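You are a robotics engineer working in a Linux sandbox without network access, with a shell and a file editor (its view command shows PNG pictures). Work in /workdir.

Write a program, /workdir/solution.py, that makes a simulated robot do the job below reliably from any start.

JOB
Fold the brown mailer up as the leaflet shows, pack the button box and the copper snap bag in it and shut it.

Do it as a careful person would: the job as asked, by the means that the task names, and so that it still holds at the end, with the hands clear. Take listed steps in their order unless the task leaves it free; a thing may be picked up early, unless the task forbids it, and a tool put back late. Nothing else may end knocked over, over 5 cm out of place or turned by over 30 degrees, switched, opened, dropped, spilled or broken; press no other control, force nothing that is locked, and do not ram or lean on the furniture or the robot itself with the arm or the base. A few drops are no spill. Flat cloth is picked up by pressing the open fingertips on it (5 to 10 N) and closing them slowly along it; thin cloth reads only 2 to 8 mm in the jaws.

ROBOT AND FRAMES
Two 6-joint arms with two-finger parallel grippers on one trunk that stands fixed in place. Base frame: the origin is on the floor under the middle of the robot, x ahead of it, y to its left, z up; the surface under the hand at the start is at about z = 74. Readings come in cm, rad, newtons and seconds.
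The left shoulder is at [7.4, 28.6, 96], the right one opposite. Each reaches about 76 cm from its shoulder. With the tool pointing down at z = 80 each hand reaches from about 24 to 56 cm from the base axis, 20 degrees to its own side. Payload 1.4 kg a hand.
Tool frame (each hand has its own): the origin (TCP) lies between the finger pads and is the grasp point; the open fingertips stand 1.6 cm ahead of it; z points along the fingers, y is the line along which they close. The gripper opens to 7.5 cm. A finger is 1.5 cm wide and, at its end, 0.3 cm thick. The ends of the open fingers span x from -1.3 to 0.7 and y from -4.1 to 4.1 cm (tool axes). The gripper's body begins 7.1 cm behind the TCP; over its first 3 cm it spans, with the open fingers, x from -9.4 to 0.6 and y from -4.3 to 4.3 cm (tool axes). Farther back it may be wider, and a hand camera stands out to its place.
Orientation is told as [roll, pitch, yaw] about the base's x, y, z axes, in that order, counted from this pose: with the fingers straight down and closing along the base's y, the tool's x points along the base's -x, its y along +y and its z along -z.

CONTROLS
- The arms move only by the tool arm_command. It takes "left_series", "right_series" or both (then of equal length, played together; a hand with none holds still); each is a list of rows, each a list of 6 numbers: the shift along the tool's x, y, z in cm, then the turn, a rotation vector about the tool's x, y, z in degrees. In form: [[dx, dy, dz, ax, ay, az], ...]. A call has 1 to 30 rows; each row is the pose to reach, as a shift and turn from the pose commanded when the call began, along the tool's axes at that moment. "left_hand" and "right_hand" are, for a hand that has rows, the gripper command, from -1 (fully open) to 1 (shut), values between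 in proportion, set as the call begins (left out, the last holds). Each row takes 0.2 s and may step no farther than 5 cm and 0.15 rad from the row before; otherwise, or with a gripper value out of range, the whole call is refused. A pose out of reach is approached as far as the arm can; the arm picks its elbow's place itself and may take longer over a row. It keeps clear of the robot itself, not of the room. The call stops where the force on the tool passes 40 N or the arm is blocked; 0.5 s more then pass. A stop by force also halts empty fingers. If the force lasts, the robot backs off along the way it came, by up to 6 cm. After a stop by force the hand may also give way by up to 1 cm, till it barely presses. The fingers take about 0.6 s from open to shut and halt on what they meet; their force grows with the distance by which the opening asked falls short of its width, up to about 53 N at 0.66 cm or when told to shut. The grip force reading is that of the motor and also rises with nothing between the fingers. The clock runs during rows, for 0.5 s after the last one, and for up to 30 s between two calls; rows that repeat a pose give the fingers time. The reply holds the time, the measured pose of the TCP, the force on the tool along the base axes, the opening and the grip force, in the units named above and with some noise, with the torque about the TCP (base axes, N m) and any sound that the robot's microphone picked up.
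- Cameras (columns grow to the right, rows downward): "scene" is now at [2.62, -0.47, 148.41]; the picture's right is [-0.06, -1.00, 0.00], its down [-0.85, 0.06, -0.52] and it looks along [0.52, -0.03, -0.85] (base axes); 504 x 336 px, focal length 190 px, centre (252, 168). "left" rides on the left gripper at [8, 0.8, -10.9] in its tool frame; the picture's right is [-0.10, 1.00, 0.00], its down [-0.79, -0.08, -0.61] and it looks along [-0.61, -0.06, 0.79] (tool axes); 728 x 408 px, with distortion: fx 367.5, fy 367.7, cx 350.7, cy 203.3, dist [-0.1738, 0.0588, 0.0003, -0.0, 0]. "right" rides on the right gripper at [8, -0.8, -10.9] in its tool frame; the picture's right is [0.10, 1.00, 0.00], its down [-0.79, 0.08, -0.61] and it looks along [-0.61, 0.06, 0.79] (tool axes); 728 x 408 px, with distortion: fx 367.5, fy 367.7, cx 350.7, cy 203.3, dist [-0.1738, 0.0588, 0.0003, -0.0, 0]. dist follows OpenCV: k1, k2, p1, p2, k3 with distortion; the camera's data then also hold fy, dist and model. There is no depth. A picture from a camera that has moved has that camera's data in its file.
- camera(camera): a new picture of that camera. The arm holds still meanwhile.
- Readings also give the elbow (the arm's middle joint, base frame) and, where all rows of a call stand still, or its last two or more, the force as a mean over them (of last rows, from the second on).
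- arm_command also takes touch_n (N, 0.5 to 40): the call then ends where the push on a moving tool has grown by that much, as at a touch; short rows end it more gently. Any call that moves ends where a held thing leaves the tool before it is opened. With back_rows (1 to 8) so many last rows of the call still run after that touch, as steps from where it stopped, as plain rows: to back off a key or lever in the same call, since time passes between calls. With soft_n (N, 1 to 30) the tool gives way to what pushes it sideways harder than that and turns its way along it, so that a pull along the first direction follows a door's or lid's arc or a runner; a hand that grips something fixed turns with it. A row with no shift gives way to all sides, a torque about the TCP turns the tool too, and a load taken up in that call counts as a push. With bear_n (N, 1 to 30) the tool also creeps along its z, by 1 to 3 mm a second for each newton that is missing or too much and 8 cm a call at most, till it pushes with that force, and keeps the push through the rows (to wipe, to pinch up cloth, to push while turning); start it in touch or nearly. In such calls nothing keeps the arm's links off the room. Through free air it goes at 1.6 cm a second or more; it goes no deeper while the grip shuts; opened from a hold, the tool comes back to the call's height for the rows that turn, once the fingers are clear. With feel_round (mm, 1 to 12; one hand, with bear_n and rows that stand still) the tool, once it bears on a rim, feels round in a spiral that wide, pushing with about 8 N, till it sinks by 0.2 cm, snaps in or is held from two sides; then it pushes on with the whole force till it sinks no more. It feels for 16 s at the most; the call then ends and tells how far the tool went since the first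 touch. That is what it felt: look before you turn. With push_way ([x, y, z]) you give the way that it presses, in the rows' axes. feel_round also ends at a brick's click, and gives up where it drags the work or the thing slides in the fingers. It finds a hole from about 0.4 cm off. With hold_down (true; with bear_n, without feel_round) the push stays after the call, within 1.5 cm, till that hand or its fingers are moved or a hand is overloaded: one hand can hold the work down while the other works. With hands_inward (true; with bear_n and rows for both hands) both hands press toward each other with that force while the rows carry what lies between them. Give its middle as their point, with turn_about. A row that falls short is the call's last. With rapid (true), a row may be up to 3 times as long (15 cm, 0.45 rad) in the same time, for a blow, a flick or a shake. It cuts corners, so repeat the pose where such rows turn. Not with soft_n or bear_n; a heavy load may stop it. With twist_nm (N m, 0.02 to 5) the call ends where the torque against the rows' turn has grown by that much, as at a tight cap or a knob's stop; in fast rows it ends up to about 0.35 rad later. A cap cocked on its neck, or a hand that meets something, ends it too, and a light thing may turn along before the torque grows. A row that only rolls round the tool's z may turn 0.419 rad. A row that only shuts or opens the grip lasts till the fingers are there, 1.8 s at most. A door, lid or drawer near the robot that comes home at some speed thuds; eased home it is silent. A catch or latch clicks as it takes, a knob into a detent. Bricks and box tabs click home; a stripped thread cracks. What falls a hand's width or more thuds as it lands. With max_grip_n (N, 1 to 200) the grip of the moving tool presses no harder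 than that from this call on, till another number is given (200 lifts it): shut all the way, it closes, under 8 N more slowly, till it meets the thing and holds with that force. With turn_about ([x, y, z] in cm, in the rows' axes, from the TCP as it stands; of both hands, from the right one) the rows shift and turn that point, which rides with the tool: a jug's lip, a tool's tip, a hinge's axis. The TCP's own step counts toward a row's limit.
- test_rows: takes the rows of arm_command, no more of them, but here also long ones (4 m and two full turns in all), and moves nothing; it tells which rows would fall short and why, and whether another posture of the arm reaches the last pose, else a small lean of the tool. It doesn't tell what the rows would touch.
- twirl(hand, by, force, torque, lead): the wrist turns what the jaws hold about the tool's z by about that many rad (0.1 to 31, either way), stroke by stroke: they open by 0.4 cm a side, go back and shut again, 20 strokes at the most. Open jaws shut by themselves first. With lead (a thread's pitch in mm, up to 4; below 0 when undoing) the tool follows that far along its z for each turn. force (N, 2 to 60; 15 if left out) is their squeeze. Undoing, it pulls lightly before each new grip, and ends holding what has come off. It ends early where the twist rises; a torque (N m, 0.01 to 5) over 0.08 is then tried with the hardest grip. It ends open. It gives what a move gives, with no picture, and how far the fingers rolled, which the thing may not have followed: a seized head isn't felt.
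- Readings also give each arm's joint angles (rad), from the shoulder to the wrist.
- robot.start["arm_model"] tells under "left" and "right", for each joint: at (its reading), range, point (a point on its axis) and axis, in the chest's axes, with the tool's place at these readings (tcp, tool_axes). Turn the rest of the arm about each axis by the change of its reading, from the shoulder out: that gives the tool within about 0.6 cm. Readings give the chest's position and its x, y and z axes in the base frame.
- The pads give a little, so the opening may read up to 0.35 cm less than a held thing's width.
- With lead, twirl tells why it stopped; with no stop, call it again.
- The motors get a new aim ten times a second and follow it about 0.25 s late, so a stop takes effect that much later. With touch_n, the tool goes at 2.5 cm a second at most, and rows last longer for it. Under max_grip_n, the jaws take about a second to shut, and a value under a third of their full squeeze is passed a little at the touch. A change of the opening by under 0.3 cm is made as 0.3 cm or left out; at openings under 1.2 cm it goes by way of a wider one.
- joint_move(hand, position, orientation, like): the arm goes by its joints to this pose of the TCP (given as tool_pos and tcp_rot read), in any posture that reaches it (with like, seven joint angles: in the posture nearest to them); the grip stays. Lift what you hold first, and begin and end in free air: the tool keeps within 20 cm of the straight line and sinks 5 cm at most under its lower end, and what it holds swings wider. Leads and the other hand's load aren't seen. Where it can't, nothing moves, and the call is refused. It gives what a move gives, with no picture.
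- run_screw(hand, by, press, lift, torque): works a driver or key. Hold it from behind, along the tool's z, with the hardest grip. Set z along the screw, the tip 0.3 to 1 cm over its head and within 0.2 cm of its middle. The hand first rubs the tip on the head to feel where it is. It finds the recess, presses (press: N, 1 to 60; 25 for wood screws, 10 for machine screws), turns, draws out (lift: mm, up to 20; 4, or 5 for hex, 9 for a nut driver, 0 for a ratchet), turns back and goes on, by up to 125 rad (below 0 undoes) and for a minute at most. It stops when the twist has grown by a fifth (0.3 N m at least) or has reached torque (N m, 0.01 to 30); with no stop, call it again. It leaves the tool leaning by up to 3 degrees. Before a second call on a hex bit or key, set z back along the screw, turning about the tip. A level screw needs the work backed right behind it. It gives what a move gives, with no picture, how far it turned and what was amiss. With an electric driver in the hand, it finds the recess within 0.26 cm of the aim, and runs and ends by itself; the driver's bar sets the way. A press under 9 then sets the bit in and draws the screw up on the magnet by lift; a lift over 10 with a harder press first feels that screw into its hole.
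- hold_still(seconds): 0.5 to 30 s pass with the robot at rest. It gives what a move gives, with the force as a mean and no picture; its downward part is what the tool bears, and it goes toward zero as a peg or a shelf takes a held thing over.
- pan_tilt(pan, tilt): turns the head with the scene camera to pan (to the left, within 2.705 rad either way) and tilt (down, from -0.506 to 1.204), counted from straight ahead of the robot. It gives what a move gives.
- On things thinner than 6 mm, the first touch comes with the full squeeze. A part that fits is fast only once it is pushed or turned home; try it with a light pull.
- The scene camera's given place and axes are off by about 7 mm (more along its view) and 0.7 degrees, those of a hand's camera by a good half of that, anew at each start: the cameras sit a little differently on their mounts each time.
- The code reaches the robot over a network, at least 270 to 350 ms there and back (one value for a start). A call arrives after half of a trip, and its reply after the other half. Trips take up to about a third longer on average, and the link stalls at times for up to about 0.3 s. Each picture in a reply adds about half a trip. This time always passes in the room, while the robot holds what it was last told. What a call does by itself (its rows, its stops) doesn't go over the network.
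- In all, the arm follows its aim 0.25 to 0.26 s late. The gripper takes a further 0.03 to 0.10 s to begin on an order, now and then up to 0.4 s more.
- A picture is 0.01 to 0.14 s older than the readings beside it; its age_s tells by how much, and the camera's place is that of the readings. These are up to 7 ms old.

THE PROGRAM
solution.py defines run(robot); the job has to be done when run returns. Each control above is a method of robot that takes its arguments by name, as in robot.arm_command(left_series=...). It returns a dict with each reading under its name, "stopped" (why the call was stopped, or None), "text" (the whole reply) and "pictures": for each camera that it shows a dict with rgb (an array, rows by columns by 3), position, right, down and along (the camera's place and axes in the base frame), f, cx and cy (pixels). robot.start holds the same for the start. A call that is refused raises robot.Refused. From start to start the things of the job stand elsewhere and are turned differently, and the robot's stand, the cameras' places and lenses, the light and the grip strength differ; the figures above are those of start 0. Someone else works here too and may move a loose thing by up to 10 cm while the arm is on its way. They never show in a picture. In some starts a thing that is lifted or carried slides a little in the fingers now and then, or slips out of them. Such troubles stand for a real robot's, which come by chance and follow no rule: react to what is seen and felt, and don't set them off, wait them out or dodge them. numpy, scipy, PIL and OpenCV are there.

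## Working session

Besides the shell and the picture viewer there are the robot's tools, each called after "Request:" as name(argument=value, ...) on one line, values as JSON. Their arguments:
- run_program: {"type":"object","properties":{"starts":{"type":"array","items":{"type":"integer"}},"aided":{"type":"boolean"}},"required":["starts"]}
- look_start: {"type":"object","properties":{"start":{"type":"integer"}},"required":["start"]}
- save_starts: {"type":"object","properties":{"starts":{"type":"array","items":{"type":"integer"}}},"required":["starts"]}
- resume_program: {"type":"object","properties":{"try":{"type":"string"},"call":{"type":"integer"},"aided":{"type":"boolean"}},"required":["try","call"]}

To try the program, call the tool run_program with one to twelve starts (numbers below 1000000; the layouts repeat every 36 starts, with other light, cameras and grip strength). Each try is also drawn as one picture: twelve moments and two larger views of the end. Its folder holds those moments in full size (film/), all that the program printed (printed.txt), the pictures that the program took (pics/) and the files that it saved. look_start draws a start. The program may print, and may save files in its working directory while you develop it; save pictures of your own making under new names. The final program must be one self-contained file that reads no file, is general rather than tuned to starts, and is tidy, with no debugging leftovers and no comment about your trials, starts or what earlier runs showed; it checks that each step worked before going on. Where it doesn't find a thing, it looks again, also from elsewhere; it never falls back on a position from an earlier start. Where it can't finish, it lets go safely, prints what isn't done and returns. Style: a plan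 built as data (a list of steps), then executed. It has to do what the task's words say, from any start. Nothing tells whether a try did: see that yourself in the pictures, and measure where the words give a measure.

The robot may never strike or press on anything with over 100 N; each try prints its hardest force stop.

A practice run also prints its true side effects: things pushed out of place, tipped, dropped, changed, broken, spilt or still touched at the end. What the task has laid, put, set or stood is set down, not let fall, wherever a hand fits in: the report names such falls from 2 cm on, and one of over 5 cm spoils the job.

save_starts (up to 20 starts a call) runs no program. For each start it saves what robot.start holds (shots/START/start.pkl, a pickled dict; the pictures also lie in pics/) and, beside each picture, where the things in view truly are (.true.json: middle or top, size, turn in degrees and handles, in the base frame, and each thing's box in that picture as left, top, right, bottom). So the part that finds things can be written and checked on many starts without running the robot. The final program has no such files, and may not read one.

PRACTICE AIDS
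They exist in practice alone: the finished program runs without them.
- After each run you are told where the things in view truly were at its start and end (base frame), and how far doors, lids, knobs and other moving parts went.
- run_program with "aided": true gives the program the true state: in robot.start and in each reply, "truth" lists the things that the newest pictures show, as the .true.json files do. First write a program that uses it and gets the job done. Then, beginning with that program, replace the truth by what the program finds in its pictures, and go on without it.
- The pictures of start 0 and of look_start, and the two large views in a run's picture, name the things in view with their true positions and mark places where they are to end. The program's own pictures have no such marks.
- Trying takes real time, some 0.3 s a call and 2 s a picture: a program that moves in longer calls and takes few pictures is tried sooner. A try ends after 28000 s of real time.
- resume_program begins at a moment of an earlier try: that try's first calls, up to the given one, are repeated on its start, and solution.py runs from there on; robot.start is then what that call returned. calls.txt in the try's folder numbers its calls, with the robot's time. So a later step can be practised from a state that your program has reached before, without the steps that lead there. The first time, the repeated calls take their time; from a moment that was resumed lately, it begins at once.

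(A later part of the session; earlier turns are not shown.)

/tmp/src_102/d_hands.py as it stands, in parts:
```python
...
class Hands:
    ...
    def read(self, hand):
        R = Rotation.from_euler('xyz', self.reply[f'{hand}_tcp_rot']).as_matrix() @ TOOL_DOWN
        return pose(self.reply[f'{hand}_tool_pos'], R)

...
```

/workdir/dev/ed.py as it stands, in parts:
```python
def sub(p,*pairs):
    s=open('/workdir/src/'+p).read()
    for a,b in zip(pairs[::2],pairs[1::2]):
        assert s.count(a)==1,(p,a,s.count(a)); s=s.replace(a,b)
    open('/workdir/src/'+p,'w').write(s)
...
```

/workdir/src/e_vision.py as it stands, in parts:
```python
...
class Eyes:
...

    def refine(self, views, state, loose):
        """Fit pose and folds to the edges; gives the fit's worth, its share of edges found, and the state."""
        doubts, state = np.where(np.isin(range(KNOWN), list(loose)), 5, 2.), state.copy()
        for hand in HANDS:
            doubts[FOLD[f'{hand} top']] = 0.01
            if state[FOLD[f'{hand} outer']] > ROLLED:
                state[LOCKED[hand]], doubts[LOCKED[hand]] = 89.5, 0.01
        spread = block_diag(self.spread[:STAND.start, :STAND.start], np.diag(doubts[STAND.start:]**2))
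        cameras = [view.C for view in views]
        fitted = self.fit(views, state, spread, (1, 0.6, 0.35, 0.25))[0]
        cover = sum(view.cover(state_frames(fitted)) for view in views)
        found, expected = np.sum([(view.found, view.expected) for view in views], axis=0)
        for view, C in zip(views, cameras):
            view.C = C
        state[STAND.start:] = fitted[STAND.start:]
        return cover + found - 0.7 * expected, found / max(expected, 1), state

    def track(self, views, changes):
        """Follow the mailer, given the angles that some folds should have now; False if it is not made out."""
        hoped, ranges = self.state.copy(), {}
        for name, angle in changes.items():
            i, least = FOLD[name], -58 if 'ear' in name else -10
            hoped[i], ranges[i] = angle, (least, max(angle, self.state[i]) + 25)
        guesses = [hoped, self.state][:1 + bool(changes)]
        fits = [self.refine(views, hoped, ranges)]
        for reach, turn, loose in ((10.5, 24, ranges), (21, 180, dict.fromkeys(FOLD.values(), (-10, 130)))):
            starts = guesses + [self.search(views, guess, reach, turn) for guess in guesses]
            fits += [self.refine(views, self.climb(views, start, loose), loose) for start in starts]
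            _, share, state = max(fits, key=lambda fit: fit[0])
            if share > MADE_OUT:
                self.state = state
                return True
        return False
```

```bash
cd /workdir; cat src/i_walls.py src/j_pack.py
```

```text
# ------------------------------------------------------------------------------- folding the walls

def across(d, x, pitch=0):
    """Maker of Aims for work on a flap that points along d, with the tool's x along the crease.

    A fingertip (at offset from the tool's middle, outwards) comes to r along d, height w and `along`
    the crease; the tool leans outwards by lean and pushes with force (along d, upwards, along x).
    """
    outwards = np.sign(cross(UP, x) @ d)

    def aim(r, w, lean, offset=0., along=0., force=(0, 0, 0)):
        z = -d * sind(lean) - UP * cosd(lean)
        return tip_aim(d * r + UP * w + x * along, z * cosd(pitch) - x * sind(pitch), x * cosd(pitch) + z * sind(pitch),
                       outwards * offset, np.column_stack([d, UP, x])[:, :len(force)] @ force)
    return aim


def end_flap(job, way):
    """The hand and the Aim maker for the lid's end (way 1) or the front's (-1) of a sideways blank."""
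    sense = np.sign(job.M[0, 0])
    return 'left' if sense * way > 0 else 'right', across(way * Y, -sense * X)


def lift_flap(job, name):
    """Pin the card behind a crease with one finger and lever the flap's edge up with the other."""
    way, hinge, edge, along = {'tuck': (1, TUCK_CREASE, TUCK_EDGE, 2.5), 'front': (-1, HALF_WIDTH, FRONT_EDGE, 3)}[name]
    hand, at = end_flap(job, way)
    reach, height = (edge - hinge) * polar(max(job.folds[name], 0))
    r = hinge + reach - 6.85

    def pinning(lean, gap, outer_push=0):
        inner = at(r, CARD, lean, gap / 2, along, (0, -12))
        outer = at(r + gap, 0, lean, -gap / 2, along, (0, -outer_push))
        return Aim(inner.T, inner.wrench + outer.wrench)

    top = next((lean for lean in range(-42, -20, 3) if reach_margin(hand, job.M @ pinning(lean, 6).T) > 8), -21)
    job.to(hand, at(r, 3 + height, 2.3, 3.75, along), 7.5)
    job.do(hand, [at(r, CARD, 2.3, 3.75, along), pinning(2.3, 7.5, 4)], shift=1)
    job.do(hand, [pinning(2.6, 6.6, 4)] * 9, reach - 0.45, max_grip_n=15)
    job.do(hand, [pinning(top, 6.3)] * 5, turn=8.4)
    job.do(hand, [at(r, CARD, top, 3.75, along)], 7.5, max_grip_n=200)
    job.do(hand, [at(r, 2, top + 5, 3.75, along), at(r, 7, 0, 3.75, along)], shift=2.5)


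def swing(at, radii, angles, moment, lean=55, along=0.):
    """Aims that push the front or back wall round its crease with this moment (N cm)."""
    return [at(*[HALF_WIDTH, 0.15] + r * polar(k) + 0.25 * polar(k - 90), lean, 0, along, moment / r * polar(k + 90))
            for r, k in np.broadcast(radii, angles)]


def swing_front_then_back(job, one, front, two, back, hold_front):
    """Pin the bottom and swing the front wall over; held down by it, swing the back wall by the lid and then alone."""
    flat = job.folds['back'] < 25
    r, lean = (2.5, 55) if flat else (1, 0)
    job.to(two, back(r + 3.7 * sind(lean), 6.5, lean), 0)
    job.do(two, [back(r, 1.3, lean), back(r, 0.44, lean), back(r, 0.44, lean, force=(0, -12))], shift=1.2)
    job.to(one, front(14, 7, 55, 0, 2.3), 0)
    job.do(one, [front(12.5, 0.6, 55, 0, 2.3), front(9.9, 0.6, 55, 0, 2.3)], shift=1.2)
    job.do(one, swing(front, 4.8, range(15, 91, 15), 13, along=2.3) + swing(front, 4.8, (105, 120, 135), 15, along=2.3))
    job.do(one, [hold_front])
    if flat:
        job.do(two, [back(r, 0.5, lean), back(5, 4, 55), back(29, 7, 55), back(28.3, 2.5, 55)], shift=2.5)
        job.do(two, [back(28, 0.6, 55), back(24.4, 0.6, 55)], shift=1.2)
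        job.do(two, swing(back, [19.2, 19, 18.7, 18.4], [12, 24, 36, 48], 12)
               + swing(back, [18.2, 18, 17.7, 17.4, 17.2], [62, 76, 88, 100, 110], 14))
        job.hands.wait(4)
        job.do(two, swing(back, [17.5, 18, 19, 21, 22], [100, 85, 70, 58, 45], 0) + [back(22, 5, 58)], shift=3)
    else:
        job.do(two, [back(r, 0.5, lean), back(r, 9, lean)], shift=2.5)
        job.to(two, back(22, 5, 58), 0)
    job.do(two, swing(back, 5.3, [25], 0, 58) + swing(back, 5.3, range(40, 101, 15), 14)
           + swing(back, 5.3, [112, 125, 138], 16))


def raise_front_and_back(job):
    """Fold the front and back walls far over, so that they spring back to upright."""
    (one, front), (two, back) = end_flap(job, -1), end_flap(job, 1)
    stiff = 1 if job.folds['front'] < STANDING else 0.5     # a crease that has been folded before gives more easily
    front_down = lambda force, k=143: front(*[HALF_WIDTH, 0.15] + 4.6 * polar(k), 62, 0, 2.3, stiff * np.array(force))
    back_down = lambda force: back(*[HALF_WIDTH, 0.15] + 5.1 * polar(143), 62, 0, 0, force)
    if job.folds['back'] < STANDING:
        swing_front_then_back(job, one, front, two, back, front_down((-6, -12), 138))
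    else:
        job.fly({one: job.M @ front(14, 7, 55, 0, 2.3), two: job.M @ back(14, 5, 55)}, dict.fromkeys(HANDS, 0))
        job.both({one: swing(front, 4.8, range(45, 136, 15), 12, along=2.3),
                  two: swing(back, 5.3, range(45, 136, 15), 12)})
    job.do(two, [back_down((-7, -14))])
    job.hands.wait(8)
    job.both({one: [front_down((-9, -20))], two: [back_down((-9, -20))]})
    job.hands.wait(8)
    job.both({one: [front_down((-2, -3))], two: [back_down((-2, -3))]})
    returning = [137, 120, 105, 90, 75]
    job.both({one: swing(front, 4.8, returning, 0, along=2.3) + [front(14, 9, 55)],
              two: swing(back, 5.3, returning, 0) + [back(14, 9, 55)]})


def from_side(hand, lean):
    """The tool's z and x for a hand that leans to its own side of the facing box, camera outwards."""
    return np.array([-SIDE[hand] * sind(lean), 0, -cosd(lean)]), SIDE[hand] * X


@contextlib.contextmanager
def holding(job, hand, leaning, upright, approach=9):
    """Take a panel between the fingers as it leans, and meanwhile hold it upright and push it down."""
    job.to(hand, leaning.back(approach), 3.6)
    job.do(hand, [Aim(leaning.T), Aim(upright.T)], shift=2)
    job.do(hand, [Aim(upright.T)] * 3, 0, max_grip_n=200)
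    job.do(hand, [upright])
    yield upright
    job.do(hand, [Aim(upright.T)])
    job.do(hand, [Aim(upright.T)] * 2, 3)
    job.do(hand, [upright.back(9)], shift=2.5)


def holding_front_wall(job, hand):
    grip = tip_aim([4 * SIDE[hand], -HALF_WIDTH, 4.5], *from_side(hand, 45), 0, -10 * UP)
    return holding(job, hand, pose(-4.8 * cosd(job.folds['front']) * Y) @ grip, grip, 7)


def holding_lid(job, hand, push, behind=0.):
    """This also keeps the back wall upright, and so its ears low enough for a side wall to roll over them."""
    grip = tip_aim([6.3 * SIDE[hand], HALF_WIDTH, 10], *from_side(hand, 70), 0, -push * UP)
    lean = 6.2 * cosd(job.folds['back']) + 4.5 * cosd(job.folds['back'] + job.folds['lid'])
    return holding(job, hand, pose(lean * Y) @ grip, pose(behind * Y) @ grip, 10)


def fold_ears(job, hand):
    """Swing the ears of one side far in.  The other hand holds the front wall, or the lid for the back ear alone."""
    side, by_lid = across(SIDE[hand] * X, -Y, 22), job.folds[f'{hand} front ear'] > EAR_IN

    def at(k, moment=0., radius=3.7, w=2.4):
        r, v = crease + radius * polar(-k) + (0.3 + 0.65 * abs(cosd(k))) * polar(90 - k)
        return side(r, w, 50, 0, way * v, moment / radius * np.array([-sind(k), 0, -way * cosd(k)]))

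    with holding_lid(job, OTHER[hand], 7, 0.6) if by_lid else holding_front_wall(job, OTHER[hand]):
        for wall, way, fold in (('front', 1, 90), ('back', -1, 87 if by_lid else job.folds['back'])):
            crease, angle = [EAR_CREASE, HALF_WIDTH + 2.4 * cosd(fold - 6)], job.folds[f'{hand} {wall} ear']
            if angle < EAR_IN:
                start = min(-18, angle - 12)
                job.to(hand, at(start, 0, 6.5, 7), 0)
                job.do(hand, [at(start, 0, 6), at(start)], shift=2)
                job.do(hand, [at(k, 4) for k in np.linspace(start + 18, 147, 10)])
                job.hands.wait(5)
                job.do(hand, [at(k) for k in np.linspace(147, 75, 5)] + [side(15, 5, 50, 0, way * 2)], shift=2)


def crease_side(job, hand):
    """Tip the box to get a finger under a side wall, stand the wall up and bend its inner part level."""
    side, holder, hinge = across(SIDE[hand] * X, -Y, 22), OTHER[hand], np.array([HALF_LENGTH, 0.15])

    def at(wall, inner, moment=8., radius=2.6):
        arm = radius * polar(wall + inner)
        point = 6.1 * polar(wall) + 0.67 * polar(wall + 0.8 * inner) + arm + 0.45 * polar(wall + inner - 90)
        lever = point if wall < 90 else arm
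        return side(*hinge + point, 55, 0, 1, moment * lever[::-1] * [-1, 1] / (lever @ lever))

    with holding_lid(job, holder, 7) as grip:
        job.to(hand, side(25, 7, 55, 0, 1), 0)
        job.do(holder, [about(SIDE[holder] * HALF_LENGTH * X, SIDE[holder] * Y, 6) @ Aim(grip.T)])
        job.do(hand, [side(23.5, 0.8, 55, 0, 1), side(20.3, 0.8, 55, 0, 1)], shift=1.2)
        job.do(holder, [grip])
        job.do(hand, [at(wall, 15, 8, np.interp(wall, [24, 72], [4.5, 2.6])) for wall in range(0, 86, 12)]
               + [at(91, inner) for inner in (15, 35, 55, 75, 92)])
        job.hands.wait(3)
        job.do(hand, [at(90, 80, 0), at(75, 70, 0), at(60, 60, 0), at(45, 40, 0), side(21, 12, 55, 0, 1)], shift=2.5)


def roll_side(job, hand):
    """Stand a side wall up with one finger and pinch its inner part down with the other until it clicks."""
    side, start, clicks = across(SIDE[hand] * X, -Y, 31), job.folds[f'{hand} outer'], job.hands.clicks

    def behind(wall, lean, radius=4.8, push=0., back=0.):
        point = [HALF_LENGTH, 0.15] + radius * polar(wall) + 0.2 * polar(wall - 90) + back * polar(90 - lean)
        return side(*point, lean, -2.5, 0.8, push * polar(wall + 90))

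    def astride(lean, gap, depth=3.):
        return side(*[9, 6.3] - depth * polar(90 - lean), lean, -gap / 2, 0.8)

    with holding_lid(job, OTHER[hand], 7):
        job.to(hand, behind(start - 8, 126 - start, back=6), 5)
        job.do(hand, [behind(start - 8, 126 - start)]
               + [behind(wall, 118 - wall, push=2) for wall in np.linspace(start, 91, 5)])
        job.do(hand, [behind(91, 0, 4.6, 1), astride(-16, 5, 1.8)])
        for gap, depth in ((3.8, 2.6), (2.8, 3)):
            job.do(hand, [astride(-16, gap, depth)] * 2, gap)
        job.do(hand, [astride(-16, 1.9)] * 4, 0, max_grip_n=25)
        for force in (35, 200, 200):
            if job.hands.clicks == clicks:
                job.do(hand, [astride(0, 1)] * 3, 0, max_grip_n=force)
                job.do(hand, [astride(-20, 2)] * 2, 0, max_grip_n=25)
        job.do(hand, [astride(-8, 1.5)] * 2, 3, max_grip_n=200)
        job.do(hand, [astride(-8, 1.5, -5)], shift=2.5)


# ------------------------------------------------------------------------------------------ packing

PACKING_PITCH = 33      # the gripper's body then keeps off the open lid, and its camera off the front wall


def busy_ground(job):
    """Points on the table that the mailer is yet to sweep over, or that the hands come down on."""
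    first, second, upright = sideways(job), facing(job), {'front': 90, 'back': 90}
    points = [mailer_points(M, job.folds)[::7] for M in glide(job.M, first, BLANK_MIDDLE)]
    points += [mailer_points(M, upright)[::7] for M in glide(first, second, 0 * UP)]
    points += [apply(first, grid(range(-7, 8), range(-22, 37), [0])),
               apply(second, grid(range(-32, 33), range(-6, 3), [0]))]
    return cKDTree(np.vstack(points)[:, :2])


def grasp_at(T, heading, pitch=PACKING_PITCH, roll=0):
    """Aim for the jaws round a thing that lies at T; heading counts from its long side."""
    R = rot(UP, heading) @ rot(X, roll) @ rot(Y, -pitch)
    return T @ tip_on((0.15 + 3 * abs(sind(roll))) * UP, R @ -UP, R @ -X)


def grasp_room(job, item, aim):
    """How well a grasp can be reached, and how clear of the table and the room it keeps; good above 0."""
    margin = min(reach_margin(item.hand, aim.back(d).T) for d in (0, 7)) - 4
    if margin < 0:
        return margin
    body = np.vstack(arm_parts(item.hand, aim.T, 7.5)[2:])
    near = job.room.obstacles[np.abs(job.room.obstacles - aim.T[:3, 3]).max(1) < 30]
    return min(margin / 4, body[:, 2].min() - TABLE - 1, cKDTree(body).query(near)[0].min(initial=9) - 1.5)


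def packing_grasp(job, item, T):
    """The better of the two grasps by which a thing can go straight into the box: its room and its angles."""
    return max((grasp_room(job, item, grasp_at(T, heading)), heading, PACKING_PITCH, 0) for heading in (0, 180))


def any_grasp(job, item):
    options = itertools.product((0, 180), (0, -10, 10, -20, 20), (PACKING_PITCH, 15, 0, -15, -30, 40, 45), (0, -15, 15))
    return max((min(grasp_room(job, item, grasp_at(item.T, end + skew, pitch, roll)), 1.5) - abs(skew) / 20
                - abs(pitch - PACKING_PITCH) / 100 - abs(roll) / 10, end + skew, pitch, roll)
               for end, skew, pitch, roll in options)


def lies_ready(job, item):
    return item.T is not None and packing_grasp(job, item, item.T)[0] > -0.5


def lies_clear(job, item):
    return item.moved or item.T is not None and busy_ground(job).query(item.points(item.T)[:, :2])[0].min() > 1.5


def overhead(item):
    """The steepest view of a thing that its hand can get."""
    headings = [yaw_of(frame(UP, item.T[:3, 3] - arm_base(item.hand))) + turn for turn in (0, -40, 40, -80, 80)]
    aims = [pose(item.T[:3, 3], rot(UP, heading)) @ sighting(item.hand, UP, 0, pitch, 0, distance)
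            for pitch in (0, 10, 20, 30) for distance in (31, 25) for heading in headings]
    return max(aims, key=lambda aim: min(reach_margin(item.hand, aim.T), 4))


def pick_up(job, item, choose):
    """Look from above and once more from just behind, then take the thing across its width; gives the angles."""
    hand, hands = item.hand, job.hands
    for _ in range(4):
        job.fly({hand: overhead(item)}, {hand: 7.5})
        T, score = item.seek(job.view_beside_mailer(hand), item.T[:3, 3], 5, 6)
        if score < item.likeness - 0.1:
            job.find(item)
            continue
        item.T = T
        room, *angles = choose()
        if room < -3:
            raise Trouble(f'the {item.name} is out of reach')
        grasp = grasp_at(item.T, *angles)
        job.fly({hand: grasp.back(7)})
        T, score = item.seek(job.view_beside_mailer(hand), item.T[:3, 3], 3, 6)
        if score > item.likeness - 0.2 and np.linalg.norm(apply(T, item.core * X) - apply(item.T, item.core * X)) < 1.5:
            break
    else:
        raise Trouble(f'the {item.name} was not made out from near')
    hands.move({hand: [grasp.back(4), grasp]}, shift=1.2)
    hands.move({hand: [grasp] * 6}, {hand: 0}, max_grip_n=18)
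    item.gripped = True
    if not item.gaps[0] < hands.gap(hand) < item.gaps[1]:
        raise Trouble(f'the {item.name} is not in the jaws')
    item.in_hand = inverse(grasp.T) @ item.T @ pose(0 * UP, rot(UP, angles[0] - 180 * round(angles[0] / 180)))
    job.load = item
    return angles


def carry(job, item, path, **options):
    """Move a held thing through Aims in the base frame."""
    if not job.hands.move({item.hand: path}, **options) or job.hands.gap(item.hand) < item.gaps[0]:
        job.load, item.T = None, None
        raise Trouble(f'the {item.name} slipped out')


def set_down(job, item, aim, opening):
    hand, hands = item.hand, job.hands
    carry(job, item, [Aim(aim.T, np.r_[-UP, 0, 0, 0])], shift=0.8)
    job.load, item.T = None, aim.T @ item.in_hand
    hands.move({hand: [aim] * 3}, {hand: opening}, max_grip_n=200)


def move_aside(job, item):
    """Put a thing on the nearest free spot, pointing at the arm so that it is easy to take again."""
    if item.T is None:
        return job.find(item)
    busy, base = busy_ground(job), arm_base(item.hand)
    spots = grid(range(26, 62, 2), -SIDE[item.hand] * np.arange(14, 52, 2), [TABLE])

    def worth(spot):
        T = on_table(*spot[:2], yaw_of(frame(UP, spot - base)))
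        points = item.points(T)
        clear = min(busy.query(points[:, :2])[0].min() - 3, job.room.margin(points).min() - 4, 0)
        handy = min(0, packing_grasp(job, item, T)[0] - 1)
        return 30 * (clear + handy) - np.linalg.norm(spot - item.T[:3, 3]), yaw_of(T)

    spot = max(spots, key=worth)
    heading, *lean = pick_up(job, item, lambda: any_grasp(job, item))
    place = grasp_at(on_table(*spot[:2], worth(spot)[1]), 0, *lean)
    carry(job, item, [grasp_at(item.T, heading, *lean).up(1.2), place.up(1.2)], shift=2)
    set_down(job, item, place, 7.5)
    job.hands.move({item.hand: [place.back(7)]}, shift=2)
    item.moved = True


def pack(job, item):
    """Carry a thing low to the side of the box, lift it in and set it down against the back wall."""
    hand = item.hand

    def at(u, v, height, raised=0.):
        tilt = rot(Y, -3 * SIDE[hand]) @ rot(X, raised) @ rot(UP, 90)
        return job.M @ grasp_at(pose([u, v, CARD + 0.2 + height], tilt), 0)

    u, beside = item.berth, 18 * SIDE[hand]
    angles = pick_up(job, item, lambda: packing_grasp(job, item, item.T))
    carry(job, item, [grasp_at(item.T, *angles).up(4)])
    carry(job, item, job.route(hand, at(beside, -1, 4, 6), item.gaps[1], job.obstacles(item)), shift=3, turn=6)
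    carry(job, item, [at(beside, -1, 8.5, 6), at(u, -1, 8.5, 6)], shift=2.5)
    carry(job, item, [at(u, 0.35, 7, 6), at(u, 0.45, 4, 4), at(u, 0.45, 1), at(u, 0.9, 0.3)], shift=1)
    set_down(job, item, at(u, 0.9, 0), item.gaps[1] + 0.5)
    job.hands.move({hand: [at(u, 0.45, 3), at(u, -1, 7, 6), at(u, -2.5, 10, 6)]}, shift=1.2)
    item.T = None
```

```bash
cd /workdir; cat src/k_lid.py src/l_plan.py; cat dev/y7.py
```

```text
# --------------------------------------------------------------------------------- shutting the lid

RIDDEN = 10.5      # the fingers come lower than this unless a wing has caught on a wall


def pushing(hand, lean, pitch):
    """The tool's z and x for a hand that leans to its own side and points ahead, camera to the robot."""
    z = from_side(hand, lean)[0]
    return z * cosd(pitch) + Y * sind(pitch), z * sind(pitch) - Y * cosd(pitch)


def upwards(k):
    """Direction that leans from the vertical towards the front wall by k."""
    return np.array([0, -sind(k), cosd(k)])


def push_wing(job, hand):
    """Swing a wing so far over that it springs back to just inside the wall; farther if it fell short before."""
    s, angle = SIDE[hand], job.folds[f'{hand} wing']
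    far = {'left': 172, 'right': 161}[hand] + (min(25, 1.7 * (95 - angle)) if angle > 60 else 0)

    def at(k, moment=0., radius=4.1, w=11.8):
        along, normal = np.array([s * cosd(k), -sind(k), 0]), np.array([-s * sind(k), -cosd(k), 0])
        point = [s * WING_CREASE, 5.25, w] + radius * along - (0.3 + 0.6 * abs(cosd(k))) * normal
        return tip_aim(point, *pushing(hand, 72, np.interp(k, [0, 150], [8, 42])), 0, moment / radius * normal)

    job.to(hand, at(-20, 0, 8, 15), 0)
    job.do(hand, [at(-20, 0, 7), at(-20)], shift=2)
    job.do(hand, [at(k, 7) for k in np.linspace(0, far, 13)])
    job.hands.wait(5)
    job.do(hand, [at(k) for k in np.linspace(150, 80, 6)] + [at(40, 0, 8)], shift=2.5)


def holding_tuck(job, hand):
    crease, u = LID_HINGE + LID_DEPTH * UP, 4.3 * SIDE[hand] * X
    upright = about(crease, X, job.folds['tuck']) @ tip_aim(crease + u + 2.9 * UP, *from_side(hand, 60)).T
    grip = Aim(upright, np.r_[-3 * UP, cross(crease + u - upright[:3, 3], -3 * UP)])
    return holding(job, hand, about(LID_HINGE, X, job.folds['lid']) @ grip, grip)


def fold_wing(job, hand):
    """The other hand holds the lid or, if its own wing is already in the way, the tuck flap."""
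    holder = OTHER[hand]
    with holding_tuck(job, holder) if job.folds[f'{holder} wing'] > 30 else holding_lid(job, holder, 5):
        push_wing(job, hand)


def fold_tuck(job):
    def at(k, moment=0., radius=4.3, u=3., higher=0.):
        point = LID_HINGE + [u, 0, LID_DEPTH + higher] + radius * upwards(k)
        return tip_aim(point - (0.45 + 0.3 * abs(cosd(k))) * upwards(k + 90),
                       *pushing('right', 62, np.interp(k, [0, 130], [8, 44])), 0, moment / radius * upwards(k + 90))

    with holding_lid(job, 'left', 5):
        job.to('right', at(-10, u=12, higher=6), 0)
        job.do('right', [at(-10, higher=4), at(-10)], shift=2)
        for start in (10, 45):      # the first push only softens the crease
            job.do('right', [at(k, 13.5) for k in np.linspace(start, 103, 8)])
            job.hands.wait(5)
            job.do('right', [at(80, 6), at(60), at(35)], shift=2.5)
        job.do('right', [at(35, u=12, higher=3)], shift=2.5)


def shut_lid(job):
    """Ride the lid down with the fingers astride its end, the front one keeping the tuck flap bent."""
    hand, hinge = 'right', LID_HINGE + 2 * X

    def finger(point, lean, offset, force):
        z = -upwards(lean) * cosd(28) - X * sind(28)
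        return tip_aim(point, z, X, offset * np.sign(frame(z, X)[1, 1]), force)

    def on_tuck(lid, tuck, lean, gap, force=(0, 0, 0), radius=3.7):
        point = hinge + LID_DEPTH * upwards(lid) + radius * upwards(lid + tuck) + 0.2 * upwards(lid + tuck - 90)
        return finger(point, lean, -gap / 2, force)

    def on_top(lid, lean, force=0., off=0.2):
        point = hinge + (LID_DEPTH - 2.8) * upwards(lid) + off * upwards(lid - 90)
        return finger(point, lean, 1.95, force * upwards(lid + 90))

    def riding(lid):
        weight = 15.5 / (LID_DEPTH * sind(lid) + 3.6 * sind(lid + 112))
        return on_tuck(lid, 112, np.interp(lid, [8, 30, 70], [-3, 2, 34]), 3.9, (0, 0.3, -weight), 3.6)

    start = on_tuck(job.folds['lid'], max(job.folds['tuck'], 60), 10, 4.6)
    job.to(hand, pose([0, 0.5, 4]) @ Aim(start.T), 4.6)
    job.do(hand, [start], shift=2)
    job.do(hand, [on_tuck(6, tuck, np.interp(tuck, [60, 110], [10, 0]), 4.6,
                          np.interp(tuck, [60, 100], [0.55, 3.65]) * upwards(tuck + 96))
                  for tuck in range(70, 111, 10)])
    bending = 3.9 * upwards(210)
    job.do(hand, [on_tuck(8, 112, -3, 3.9, bending + (1.31 - bending @ upwards(98)) * upwards(98), 3.6)] * 2, 3.9)
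    job.do(hand, [riding(lid) for lid in (15, 22, 30, 38, 46, 55, 62, 66, 70)])
    if job.height(hand) > RIDDEN:
        job.do(hand, [riding(lid) for lid in (55, 38, 22)] + [Aim(start.T), start.up(5)])
        raise Trouble('the lid caught on a wall')
    job.do(hand, [on_top(72, 15, 2), on_top(74, 5, 2), on_top(80, 5, 3), on_top(85, 5, 3), on_top(90, 5, 8)])
    job.hands.wait(8)
    job.do(hand, [on_top(90, 5, 0, 6)], shift=2)


def press_lid(job):
    at = lambda w, force=0.: tip_on(np.array([0, -3, 6.4 + w]), *from_side('right', 20), -force * UP)
    job.to('right', at(5), 0)
    job.do('right', [at(1)])
    job.do('right', [at(0), at(0, 10)], shift=0.4)
    job.hands.wait(4)
    job.pressed = job.height('right') < 6.9
    job.do('right', [at(0), at(5)])


# ----------------------------------------------------------------------------------------- the plan

LIFTED, STANDING, UPRIGHT, EAR_IN, SIDE_BENT, WING_IN, TUCK_BENT = 13, 65, 80, 70, 30, 89, 50
TRIES = 6

Step = namedtuple('Step', 'what act done changes')


def make_plan(job):
    """Stages of steps.  In a stage the first step not done is taken, until the last one is done."""
    def past(least, *names):
        return lambda: all(job.folds[name] > least for name in names)

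    def either(*tests):
        return lambda: any(test() for test in tests)

    def placing(what, act, goal, shift, turn):
        def done():
            leeway = max(1, job.tries[what] / 2.5)      # what does not get better has to do
            return job.lies_at(goal(job), shift * leeway, turn * leeway)
        return step(what, act, done, {})

    def step(what, act, done, changes=None, *arguments):
        return Step(what, lambda: act(job, *arguments), done, changes)

    def for_item(what, act, done, item, changes=None):
        return step(what.format(item.name), act, lambda: done(job, item), changes, item)

    def turning(shift, turn):
        return placing('turn the box to face the robot', turn_to_face, facing, shift, turn)

    plan = [[*(for_item('move the {} out of the way', move_aside, lies_clear, item) for item in job.items),
             placing('lay the blank sideways', lay_sideways, sideways, 3.5, 12)],
            [placing('lay the blank sideways', lay_sideways, sideways, 4.5, 15),
             step('lift the tuck flap', lift_flap, either(past(LIFTED, 'tuck'), past(25, 'back')),
                  {'tuck': 18}, 'tuck'),
             step('lift the front wall', lift_flap, past(LIFTED, 'front'), {'front': 18}, 'front'),
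             step('fold the front and back walls up', raise_front_and_back, past(UPRIGHT, 'front', 'back'),
                  {'front': 88, 'back': 87, **{name: -10 for name in NAMES if 'ear' in name}})]]
    for hand in HANDS:
        ears = f'{hand} front ear', f'{hand} back ear'
        plan.append([turning(2, 4),
                     step(f'fold the {hand} ears in', fold_ears, past(EAR_IN, *ears), dict.fromkeys(ears, 84), hand)])
    for hand in HANDS[::-1]:
        outer, top, inner = f'{hand} outer', f'{hand} top', f'{hand} inner'
        plan.append([turning(3, 6),
                     step(f'fold the {hand} wall up', crease_side, past(SIDE_BENT, outer), {outer: 49, top: 49}, hand),
                     step(f'roll the {hand} wall in', roll_side, past(ROLLED, outer),
                          {outer: 90, top: 90, inner: 90}, hand)])
    for item in job.items:
        plan.append([turning(3, 6),
                     for_item('lay the {} ready', move_aside, lies_ready, item),
                     for_item('pack the {}', pack, lambda job, item: item.packed, item, changes={})])
    shut = {'lid': 90, 'tuck': 89}
    plan.append([turning(4.5, 8),
                 step('fold the right wing', fold_wing, past(WING_IN, 'right wing'), {'right wing': 94}, 'right'),
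                 step('fold the tuck flap', fold_tuck, either(past(TUCK_BENT, 'tuck'), past(30, 'left wing')),
                      {'tuck': 55}),
                 step('fold the left wing', fold_wing, past(WING_IN, 'left wing'), {'left wing': 92}, 'left'),
                 step('shut the lid', shut_lid, past(75, 'lid'), shut)])
    plan.append([step('press the lid home', press_lid, lambda: job.pressed and job.folds['lid'] > 85, shut)])
    return plan


def take_step(job, step):
    print(step.what)
    try:
        step.act()
    except Trouble as trouble:
        print(f'  {trouble}')
        job.let_go()
    if step.changes is not None:
        job.look(step.changes)


def run_stage(job, stage):
    job.tries.clear()
    while not stage[-1].done():
        step = next(step for step in stage if not step.done())
        job.tries[step.what] += 1
        if job.tries[step.what] > TRIES:
            raise Trouble(f'could not {step.what}')
        take_step(job, step)


def run(robot):
    job = Job(robot)
    plan = make_plan(job)
    try:
        job.survey()
        while plan:
            run_stage(job, plan[0])
            plan.pop(0)
    except Trouble as trouble:
        print(f'Stopped: {trouble}.  Not done: {"; ".join(stage[-1].what for stage in plan)}.')
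        job.let_go()
    else:
        print('The mailer is folded, packed and shut.')
exec(open('/workdir/dev/y6.py').read().split("A=[]")[0])
OUT=[o for o in OUT if not('102_start163' in o[0] and o[1]>9) and o[2]!='survey' and not('104_start208' in o[0] and o[1]>5)]
E=[[bad(f[2],t,ch) for f in F] for run,k,tag,ch,F,t in OUT]
for name,key in {'now':lambda f,i:f[0],'bonus20':lambda f,i:f[0]+20*(i==0),'K500':lambda f,i:f[0]+500*f[1],'K1000':lambda f,i:f[0]+1000*f[1],'K2000':lambda f,i:f[0]+2000*f[1],'share':lambda f,i:f[1],'prod':lambda f,i:f[0]*f[1],
   'prod+15':lambda f,i:f[0]*f[1]+15*(i==0),'prod+30':lambda f,i:f[0]*f[1]+30*(i==0),'prod2':lambda f,i:f[0]*f[1]**2}.items():
    res=[]
    for (run,k,tag,ch,F,t),e in zip(OUT,E):
        i=max(range(len(F)),key=lambda i:key(F[i],i)); res.append((e[i],f'{run[:3]}_{run[9:]}:{k}{tag[:9]}={e[i]:.0f}'))
    r=np.array([x for x,_ in res]); print(name,f'mean {r.mean():.2f} >5:{(r>5).sum()} >8:{(r>8).sum()}',*[s for x,s in sorted(res)[::-1][:6] if x>7])
    if name in('now','prod'):
        m=[]
        for (run,k,tag,ch,F,t),e in zip(OUT,E):
            g=[key(f,i) for i,f in enumerate(F) if e[i]<=6]; w=[key(f,i) for i,f in enumerate(F) if e[i]>9]
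            if g and w: m.append((max(g)-max(w),f'{run[:3]}_{run[9:]}:{k}{tag[:9]}'))
        print('    margins',*[f'{s}={x:.0f}' for x,s in sorted(m)[:12]])
```

```bash
cd /workdir; cp -r src /tmp/src_106; python3 - <<'E'
exec(open('dev/ed.py').read())
sub('src/e_vision.py','def refine(self, views, state, loose):','def refine(self, views, state, loose, credit=0):',
"        return cover + found - 0.7 * expected, found / max(expected, 1), state",
"        share = found / max(expected, 1)\n        return credit + share * (cover + found - 0.7 * expected), share, state",
"fits = [self.refine(views, hoped, ranges)]","fits = [self.refine(views, hoped, ranges, credit=30)]      # the likeliest case")
E
cat dev/ed.py; cat dev/w26.py; ./mk.sh "USE_TRUTH = 'x'"; awk 'length>120' src/*.py; time python3 dev/w26.py 106_start208,104_start208
```

```text
def sub(p,*pairs):
    s=open('/workdir/src/'+p).read()
    for a,b in zip(pairs[::2],pairs[1::2]):
        assert s.count(a)==1,(p,a,s.count(a)); s=s.replace(a,b)
    open('/workdir/src/'+p,'w').write(s)
def between(p,a,b,new):
    s=open('/workdir/src/'+p).read(); i=s.index(a); j=s.index(b,i) if b else len(s)
    open('/workdir/src/'+p,'w').write(s[:i]+new+s[j:])
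# replay looks exactly from the state they began with
exec(open('/workdir/dev/w11.py').read().split("if __name__")[0])
Q=[];ALL=[]
_r=Eyes.refine
def refine(self,*a):
    r=_r(self,*a); FITS.append(r); return r
Eyes.refine=refine
for run in sys.argv[1].split(','):
    for k,fs in eval('list(enumerate(looks(run)))[%s]'%(sys.argv[2] if len(sys.argv)>2 else ':')):
        X3=[load(f) for f in fs]; d,E,_=X3[2]; V=[x[2] for x in X3]; FITS=[]
        ok=E.track(V,d['changes']); q=max(FITS,key=lambda f:f[0])[1]
        if not d['truth']: print(run[4:],k,d['tag'][:20],ok,f'{q:.2f}'); continue
        o,w=errs(E.state,truth(d),5); Q.append(q); ALL.append(o)
        if w or (abs(o)>[.5,.5,1.6]).any() or q<.68: print(run[4:],k,d['tag'][:20],ok,f1(o),w,f'q {q:.2f}',[round(f[0]) for f in FITS])
ALL=np.array(ALL); print(len(Q),np.percentile(Q,[0,2,10,50,90]),np.median(abs(ALL),0),np.percentile(abs(ALL),90,0))
    for _k, _v in {'outer': 'outer wall', 'top': 'wall top', 'inner': 'inner wall', 'back ear': 'back ear', 'front ear': 'front ear', 'wing': 'lid wing'}.items():
    return D['G'] @ on_table(*t['centre'][:2], t['yaw']), {k: T['brown mailer ' + v]['now'] for k, v in TN.items() if 'brown mailer ' + v in T}
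        if h + '_series' in a: self.command[h] = self.read(h) if r['stopped'] else self.command[h] @ twist(np.array(a[h + '_series'][-1]))
        tips = ' '.join(f"{h[0]}{len(a[h + '_series'])} {f1(apply(inverse(D['job'].M) @ self.true(h), [0, 0, 1.6]))} e{f1(D['job'].M[:3, :3].T @ (apply(self.true(h), [0, 0, 1.6]) - apply(self.goal[h].T, [0, 0, 1.6])))} g{self.gap(h):.1f} F{np.linalg.norm(self.reply[h + '_wrist_force']):.0f}" for h in HANDS if h + '_series' in a)
        log(D['calls'], f"{self.reply['t']:.0f}", tips or control, '|', s, (r.get('stopped') or '')[:60], *re.findall(r'row[\d, ]* \(row.*?short by [\d.]+ cm|click|thud', r['text']))
    pickle.dump(dict(pic=D['last']['pictures'][camera], cam=camera, tag=D['tag'], way=dict(H.way), read={h: H.read(h) for h in HANDS}, gap={h: H.gap(h) for h in HANDS},
                     truth=dict(D['truth']), G=D['G'], state=self.state.copy(), spread=self.spread.copy(), colours=dict(self.colours), mounts=self.mounts, changes=D.get('changes'),
    if T is not None: log('   seek', self.name, view.camera, f'{score:.2f}', f1(T[:2, 3]), round(yaw_of(T)), '' if true is None else f'off {f1((T - true)[:2, 3])} {wrap(yaw_of(T) - yaw_of(true)):.0f}')
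    job.hands.wait(0.5); H, E = job.hands, job.eyes; plain = lambda o: {k: v for k, v in vars(o).items() if k not in ('robot', 'reply', 'goal', 'hands', 'sheet', 'looks')}
    try: pickle.dump(dict(H=plain(H), goal={h: vars(a) for h, a in H.goal.items()}, E=plain(E), room=plain(job.room), items=[plain(i) for i in job.items], pressed=job.pressed,
    if robot.start['t'] > 0: robot.start['pictures'] = {h: dict(position=[0, 0, 0], along=[0, 0, 1], right=[1, 0, 0]) for h in HANDS}
        S = pickle.load(open(max(__import__('glob').glob(f"/workdir/dev/states/{start['t']:.2f}_*"), key=os.path.getmtime), 'rb')); vars(job.hands).update(S['H']); vars(job.eyes).update(S['E']); D.update(S['D']); D['skip'] = D['stage']; D['stage'] = 0
        job.room = Room.__new__(Room); job.room.middle = 0; vars(job.room).update(S['room']); job.room.sheet = Sheet([50, 0], np.array([35, 75]), 1)
    save(job); print(f"[{D['calls']}] edge {job.room.edge:.0f} far {job.room.far:.0f} mid {job.room.middle:.0f} M {f1(job.eyes.state[STAND])} G {f1([*(job.M - M)[:2, 3], yaw_of(D['G'])]) if M is not None else ''}")
        line = f"{step.what.replace('the ', '')[:22]}: {' '.join(f'{F.get(k, -99):.0f}' for k in step.changes or {})} {D['seen']} {trouble}"
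    save(job); line = f"[{D['calls']}] {line}"; log('>', line, f'cpu {time.process_time() - t0:.1f}'); D.setdefault('lines', []).append(line)
start208 0 fold the front and b True 0.2,0.0,0.2 {'fr': -33, 'Rfrea': 11} q 0.79 [1540, 1558, 1453, 1558, 1453]
start208 5 fold the front and b True 0.2,-0.1,0.1 {'fr': -13} q 0.82 [1510, 1510, 1517, 1510, 1494]
start208 6 fold the front and b False 0.0,-9.7,2.1 {'fr': 53, 'ba': -14, 'li': -16, 'tu': 16, 'Lbaea': 33, 'Rbaea': 32} q 0.35 [435, 601, 565, 1026, 1022, 768, 744, 985, 1032]
start208 7 fold the front and b False 0.0,-9.7,2.1 {'fr': 53, 'ba': -14, 'li': -16, 'tu': 16, 'Lbaea': 33, 'Rbaea': 32} q 0.41 [679, 932, 888, 1101, 1093, 1053, 966, 1234, 1230]
14 [0.35 0.36 0.52 0.82 0.9 ] [0.14 0.09 0.17] [0.25 6.84 1.62]Traceback (most recent call last):
  File "<stdin>", line 2, in <module>
  File "<string>", line 2, in sub
FileNotFoundError: [Errno 2] No such file or directory: '/workdir/src/src/e_vision.py'

real	1m15.892s
user	2m2.018s
sys	0m0.147s
```

```bash
cd /workdir; python3 - <<'E'
exec(open('dev/ed.py').read())
sub('e_vision.py','def refine(self, views, state, loose):','def refine(self, views, state, loose, credit=0):',
"        return cover + found - 0.7 * expected, found / max(expected, 1), state",
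"        share = found / max(expected, 1)\n        return credit + share * (cover + found - 0.7 * expected), share, state",
"fits = [self.refine(views, hoped, ranges)]","fits = [self.refine(views, hoped, ranges, credit=30)]      # the likeliest case")
E
sed -i 's/def refine(self,\*a):/def refine(self,*a,**k):/; s/r=_r(self,\*a);/r=_r(self,*a,**k);/' dev/w26.py; grep -n "refine" src/z_dev.py dev/w9.py dev/w11.py; ./mk.sh "USE_TRUTH = 'x'"; awk 'length>120' src/[a-y]*.py; time OMP_NUM_THREADS=1 python3 dev/w26.py 106_start208,104_start208 :6
```

```text
dev/w9.py:7:    if d['truth']: s=truth(d); print('  ',errs(E.state,s,4),'true',E.refine(V,s.copy(),{})[:2],'est',E.refine(V,E.state.copy(),{})[:2])
12 [0.81 0.81 0.81 0.84 0.9 ] [0.15 0.07 0.14] [0.22 0.15 0.32]
real	0m34.992s
user	0m34.735s
sys	0m0.152s
```

Request:
run_program(starts=[216,217,218,219,220,221,222,223,224,225,226,244], aided=true)

```text
start 216: the program ran to its end; ended at 1054 s after 437 calls; force stops 2, the hardest at 45 N; side effects: none; picture: runs/107_start216/film.png
truly, at the start (base frame, cm): brown mailer middle [50.9, -8.9, 74.1], turned 96.0 degrees; button box middle [39.8, -39.4, 74.9], turned 35.0 degrees; brown mailer inside top [50.5, -9.0, 74.3], turned 96.0 degrees; copper snap bag middle [42.7, 19.9, 74.9], turned -64.0 degrees; brown mailer right lid wing middle [33.6, -0.8, 74.1], turned to 0.0 degrees (shut 90.0, open 0.0); brown mailer right back ear middle [41.7, 0.9, 74.1], turned to 0.0 degrees (shut 90.0, open 0.0); brown mailer right inner wall middle [48.8, 9.6, 74.1], turned to -0.0 degrees (shut 90.0, open 0.0); brown mailer right wall top middle [49.2, 6.3, 74.1], turned to -0.0 degrees (shut 90.0, open 0.0); brown mailer right outer wall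 middle [49.6, 2.9, 74.1], turned to -0.0 degrees (shut 90.0, open 0.0); brown mailer lid middle [34.7, -10.7, 74.1], turned to -0.0 degrees (shut 90.0, open 0.0); brown mailer tuck flap middle [27.1, -11.5, 74.1], turned to -0.0 degrees (shut 90.0, open 0.0); brown mailer back wall middle [42.7, -9.8, 74.1], turned to -0.0 degrees (shut 90.0, open 0.0); brown mailer left lid wing middle [35.8, -20.6, 74.1], turned to 0.0 degrees (shut 90.0, open 0.0); brown mailer left back ear middle [44.0, -20.5, 74.1], turned to 0.0 degrees (shut 90.0, open 0.0); brown mailer right front ear middle [57.7, 2.7, 74.1], turned to -0.0 degrees (shut 90.0, open 0.0); brown mailer left outer wall middle [52.2, -20.7, 74.1], turned to -0.0 degrees (shut 90.0, open 0.0)
truly, at the end (base frame, cm): brown mailer middle [41.6, 0.0, 74.1], turned -95.0 degrees; brown mailer right wall top middle [40.9, -8.5, 80.3], turned to 83.4 degrees (shut 90.0, open 0.0); brown mailer right front ear middle [38.0, -8.2, 77.1], turned to 89.4 degrees (shut 90.0, open 0.0); brown mailer left wall top middle [42.3, 8.5, 80.2], turned to 92.2 degrees (shut 90.0, open 0.0); brown mailer left front ear middle [39.4, 8.8, 77.1], turned to 89.4 degrees (shut 90.0, open 0.0); brown mailer right outer wall middle [40.9, -8.8, 77.2], turned to 89.6 degrees (shut 90.0, open 0.0); brown mailer right inner wall middle [40.9, -8.1, 77.4], turned to 95.9 degrees (shut 90.0, open 0.0); brown mailer right lid wing middle [41.1, -7.5, 77.8], turned to 94.8 degrees (shut 90.0, open 0.0); brown mailer left outer wall middle [42.3, 8.9, 77.2], turned to 89.6 degrees (shut 90.0, open 0.0); brown mailer left inner wall middle [42.3, 8.1, 77.3], turned to 87.1 degrees (shut 90.0, open 0.0); brown mailer left lid wing middle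 [42.3, 7.5, 77.8], turned to 95.9 degrees (shut 90.0, open 0.0); brown mailer front wall middle [36.4, 0.5, 77.2], turned to 89.2 degrees (shut 90.0, open 0.0); brown mailer tuck flap middle [36.7, 0.4, 77.1], turned to 88.1 degrees (shut 90.0, open 0.0); brown mailer lid middle [41.6, 0.0, 80.0], turned to 91.5 degrees (shut 90.0, open 0.0); brown mailer back wall middle [46.7, -0.4, 77.2], turned to 91.2 degrees (shut 90.0, open 0.0)
truly, parts that move: brown mailer right lid wing turns from 90 (shut) to 0 (open) degrees: 0 at the start, -0.1 to 162.5 on the way, 94.8 at the end; brown mailer right back ear turns from 90 (shut) to 0 (open) degrees: 0 at the start, -21.6 to 134.6 on the way, 89.5 at the end; brown mailer right inner wall turns from 90 (shut) to 0 (open) degrees: -0 at the start, -0 to 119.2 on the way, 95.9 at the end; brown mailer right wall top turns from 90 (shut) to 0 (open) degrees: -0 at the start, -0 to 98.9 on the way, 83.4 at the end; brown mailer right outer wall turns from 90 (shut) to 0 (open) degrees: -0 at the start, -0 to 90.4 on the way, 89.6 at the end; brown mailer lid turns from 90 (shut) to 0 (open) degrees: -0 at the start, -7.7 to 91.5 on the way, 91.5 at the end; brown mailer tuck flap turns from 90 (shut) to 0 (open) degrees: -0 at the start, -0 to 129.1 on the way, 88.1 at the end; brown mailer back wall turns from 90 (shut) to 0 (open) degrees: -0 at the start, -0.1 to 145.6 on the way, 91.2 at the end
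[25] edge 34 far 75 mid 0 M 51.7,-8.9,96.4 G 0.8,0.0,0.4
The mailer is folded, packed and shut.
last: [437] press lid home: 92 88 off -0.1,-0.0,0.2 {'tu': -13, 'Rto': 6, 'Rin': -6}  t=1054

start 217: the program ran to its end; ended at 1023 s after 432 calls; force stops 0; side effects: none; picture: runs/107_start217/film.png
truly, at the start (base frame, cm): brown mailer middle [39.9, 0.4, 74.1], turned 77.0 degrees; button box middle [32.1, -25.0, 74.9], turned -86.0 degrees; brown mailer inside top [39.5, 0.5, 74.3], turned 77.0 degrees; copper snap bag middle [34.3, 36.3, 74.9], turned -102.0 degrees; brown mailer left back ear middle [29.7, -8.3, 74.1], turned to 0.0 degrees (shut 90.0, open 0.0); brown mailer left wall top middle [36.5, -14.5, 74.1], turned to -0.0 degrees (shut 90.0, open 0.0); brown mailer left outer wall middle [37.3, -11.2, 74.1], turned to -0.0 degrees (shut 90.0, open 0.0); brown mailer left inner wall middle [35.8, -17.7, 74.1], turned to -0.0 degrees (shut 90.0, open 0.0); brown mailer left lid wing middle [21.8, -5.7, 74.1], turned to 0.0 degrees (shut 90.0, open 0.0); brown mailer back wall middle [31.9, 2.2, 74.1], turned to -0.0 degrees (shut 90.0, open 0.0); brown mailer left front ear middle [45.4, -11.8, 74.1], turned to -0.0 degrees (shut 90.0, open 0.0); brown mailer lid middle [24.0, 4.0, 74.1], turned to -0.0 degrees (shut 90.0, open 0.0); brown mailer right lid wing middle [26.2, 13.7, 74.1], turned to 0.0 degrees (shut 90.0, open 0.0); brown mailer front wall middle [47.8, -1.4, 74.1], turned to 0.0 degrees (shut 90.0, open 0.0); brown mailer right back ear middle [34.4, 12.7, 74.1], turned to 0.0 degrees (shut 90.0, open 0.0); brown mailer tuck flap middle [16.5, 5.7, 74.1], turned to -0.0 degrees (shut 90.0, open 0.0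)
truly, at the end (base frame, cm): brown mailer middle [44.8, -0.3, 74.1], turned -91.0 degrees; brown mailer right wall top middle [44.6, -8.8, 80.3], turned to 86.0 degrees (shut 90.0, open 0.0); brown mailer right front ear middle [41.7, -8.7, 77.1], turned to 89.4 degrees (shut 90.0, open 0.0); brown mailer left front ear middle [42.1, 8.3, 77.1], turned to 89.4 degrees (shut 90.0, open 0.0); brown mailer left wall top middle [45.0, 8.2, 80.3], turned to 90.3 degrees (shut 90.0, open 0.0); brown mailer right outer wall middle [44.6, -9.2, 77.2], turned to 89.6 degrees (shut 90.0, open 0.0); brown mailer right inner wall middle [44.6, -8.4, 77.3], turned to 93.3 degrees (shut 90.0, open 0.0); brown mailer left outer wall middle [45.0, 8.6, 77.2], turned to 89.5 degrees (shut 90.0, open 0.0); brown mailer right lid wing middle [44.8, -7.8, 77.8], turned to 95.7 degrees (shut 90.0, open 0.0); brown mailer left inner wall middle [45.0, 7.8, 77.3], turned to 89.0 degrees (shut 90.0, open 0.0); brown mailer left lid wing middle [45.1, 7.0, 77.8], turned to 99.0 degrees (shut 90.0, open 0.0); brown mailer front wall middle [39.6, -0.2, 77.2], turned to 89.2 degrees (shut 90.0, open 0.0); brown mailer tuck flap middle [39.9, -0.2, 77.1], turned to 88.1 degrees (shut 90.0, open 0.0); brown mailer lid middle [44.9, -0.3, 80.0], turned to 91.4 degrees (shut 90.0, open 0.0); brown mailer back wall middle [49.9, -0.4, 77.2], turned to 91.2 degrees (shut 90.0, open 0.0); teal thread cone middle [36.5, -54.2, 79.6], turned 120.0 degrees
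truly, parts that move: brown mailer left back ear turns from 90 (shut) to 0 (open) degrees: 0 at the start, -23.9 to 144.5 on the way, 89.4 at the end; brown mailer left wall top turns from 90 (shut) to 0 (open) degrees: -0 at the start, -0 to 99.7 on the way, 90.3 at the end; brown mailer left outer wall turns from 90 (shut) to 0 (open) degrees: -0 at the start, -0 to 90.4 on the way, 89.5 at the end; brown mailer left inner wall turns from 90 (shut) to 0 (open) degrees: -0 at the start, -0 to 116.7 on the way, 89 at the end; brown mailer left lid wing turns from 90 (shut) to 0 (open) degrees: 0 at the start, -0.1 to 168.7 on the way, 99 at the end; brown mailer back wall turns from 90 (shut) to 0 (open) degrees: -0 at the start, -0 to 146.4 on the way, 91.2 at the end; brown mailer left front ear turns from 90 (shut) to 0 (open) degrees: -0 at the start, -27.9 to 145.2 on the way, 89.4 at the end; brown mailer lid turns from 90 (shut) to 0 (open) degrees: -0 at the start, -10.7 to 91.5 on the way, 91.4 at the end
[25] edge 20 far 63 mid 0 M 39.5,0.6,77.6 G -0.4,0.2,0.6
The mailer is folded, packed and shut.
last: [432] press lid home: 91 88 off 0.1,-0.1,-0.7 {'tu': -7}  t=1023

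start 218: the program ran to its end; ended at 990 s after 411 calls; force stops 2, the hardest at 40 N; side effects: none; picture: runs/107_start218/film.png
truly, at the start (base frame, cm): brown mailer middle [30.3, 5.5, 74.1], turned -63.0 degrees; button box middle [35.6, -25.3, 74.9], turned 154.0 degrees; brown mailer inside top [30.7, 5.7, 74.3], turned -63.0 degrees; copper snap bag middle [39.4, 39.0, 74.9], turned 168.0 degrees; brown mailer left back ear middle [32.7, 18.8, 74.1], turned to 0.0 degrees (shut 90.0, open 0.0); brown mailer right outer wall middle [35.7, -5.1, 74.1], turned to -0.0 degrees (shut 90.0, open 0.0); brown mailer right front ear middle [27.9, -7.7, 74.1], turned to -0.0 degrees (shut 90.0, open 0.0); brown mailer right wall top middle [37.2, -8.1, 74.1], turned to -0.0 degrees (shut 90.0, open 0.0); brown mailer left lid wing middle [40.4, 21.7, 74.1], turned to 0.0 degrees (shut 90.0, open 0.0); brown mailer right inner wall middle [38.7, -11.1, 74.1], turned to -0.0 degrees (shut 90.0, open 0.0); brown mailer left outer wall middle [25.0, 16.2, 74.1], turned to -0.0 degrees (shut 90.0, open 0.0); brown mailer back wall middle [37.7, 9.2, 74.1], turned to -0.0 degrees (shut 90.0, open 0.0); brown mailer left wall top middle [23.5, 19.2, 74.1], turned to -0.0 degrees (shut 90.0, open 0.0); brown mailer lid middle [44.8, 12.8, 74.1], turned to -0.0 degrees (shut 90.0, open 0.0); brown mailer right back ear middle [42.3, -0.5, 74.1], turned to 0.0 degrees (shut 90.0, open 0.0); brown mailer left inner wall middle [22.0, 22.1, 74.1], turned to -0.0 degrees (shut 90.0, open 0.0)
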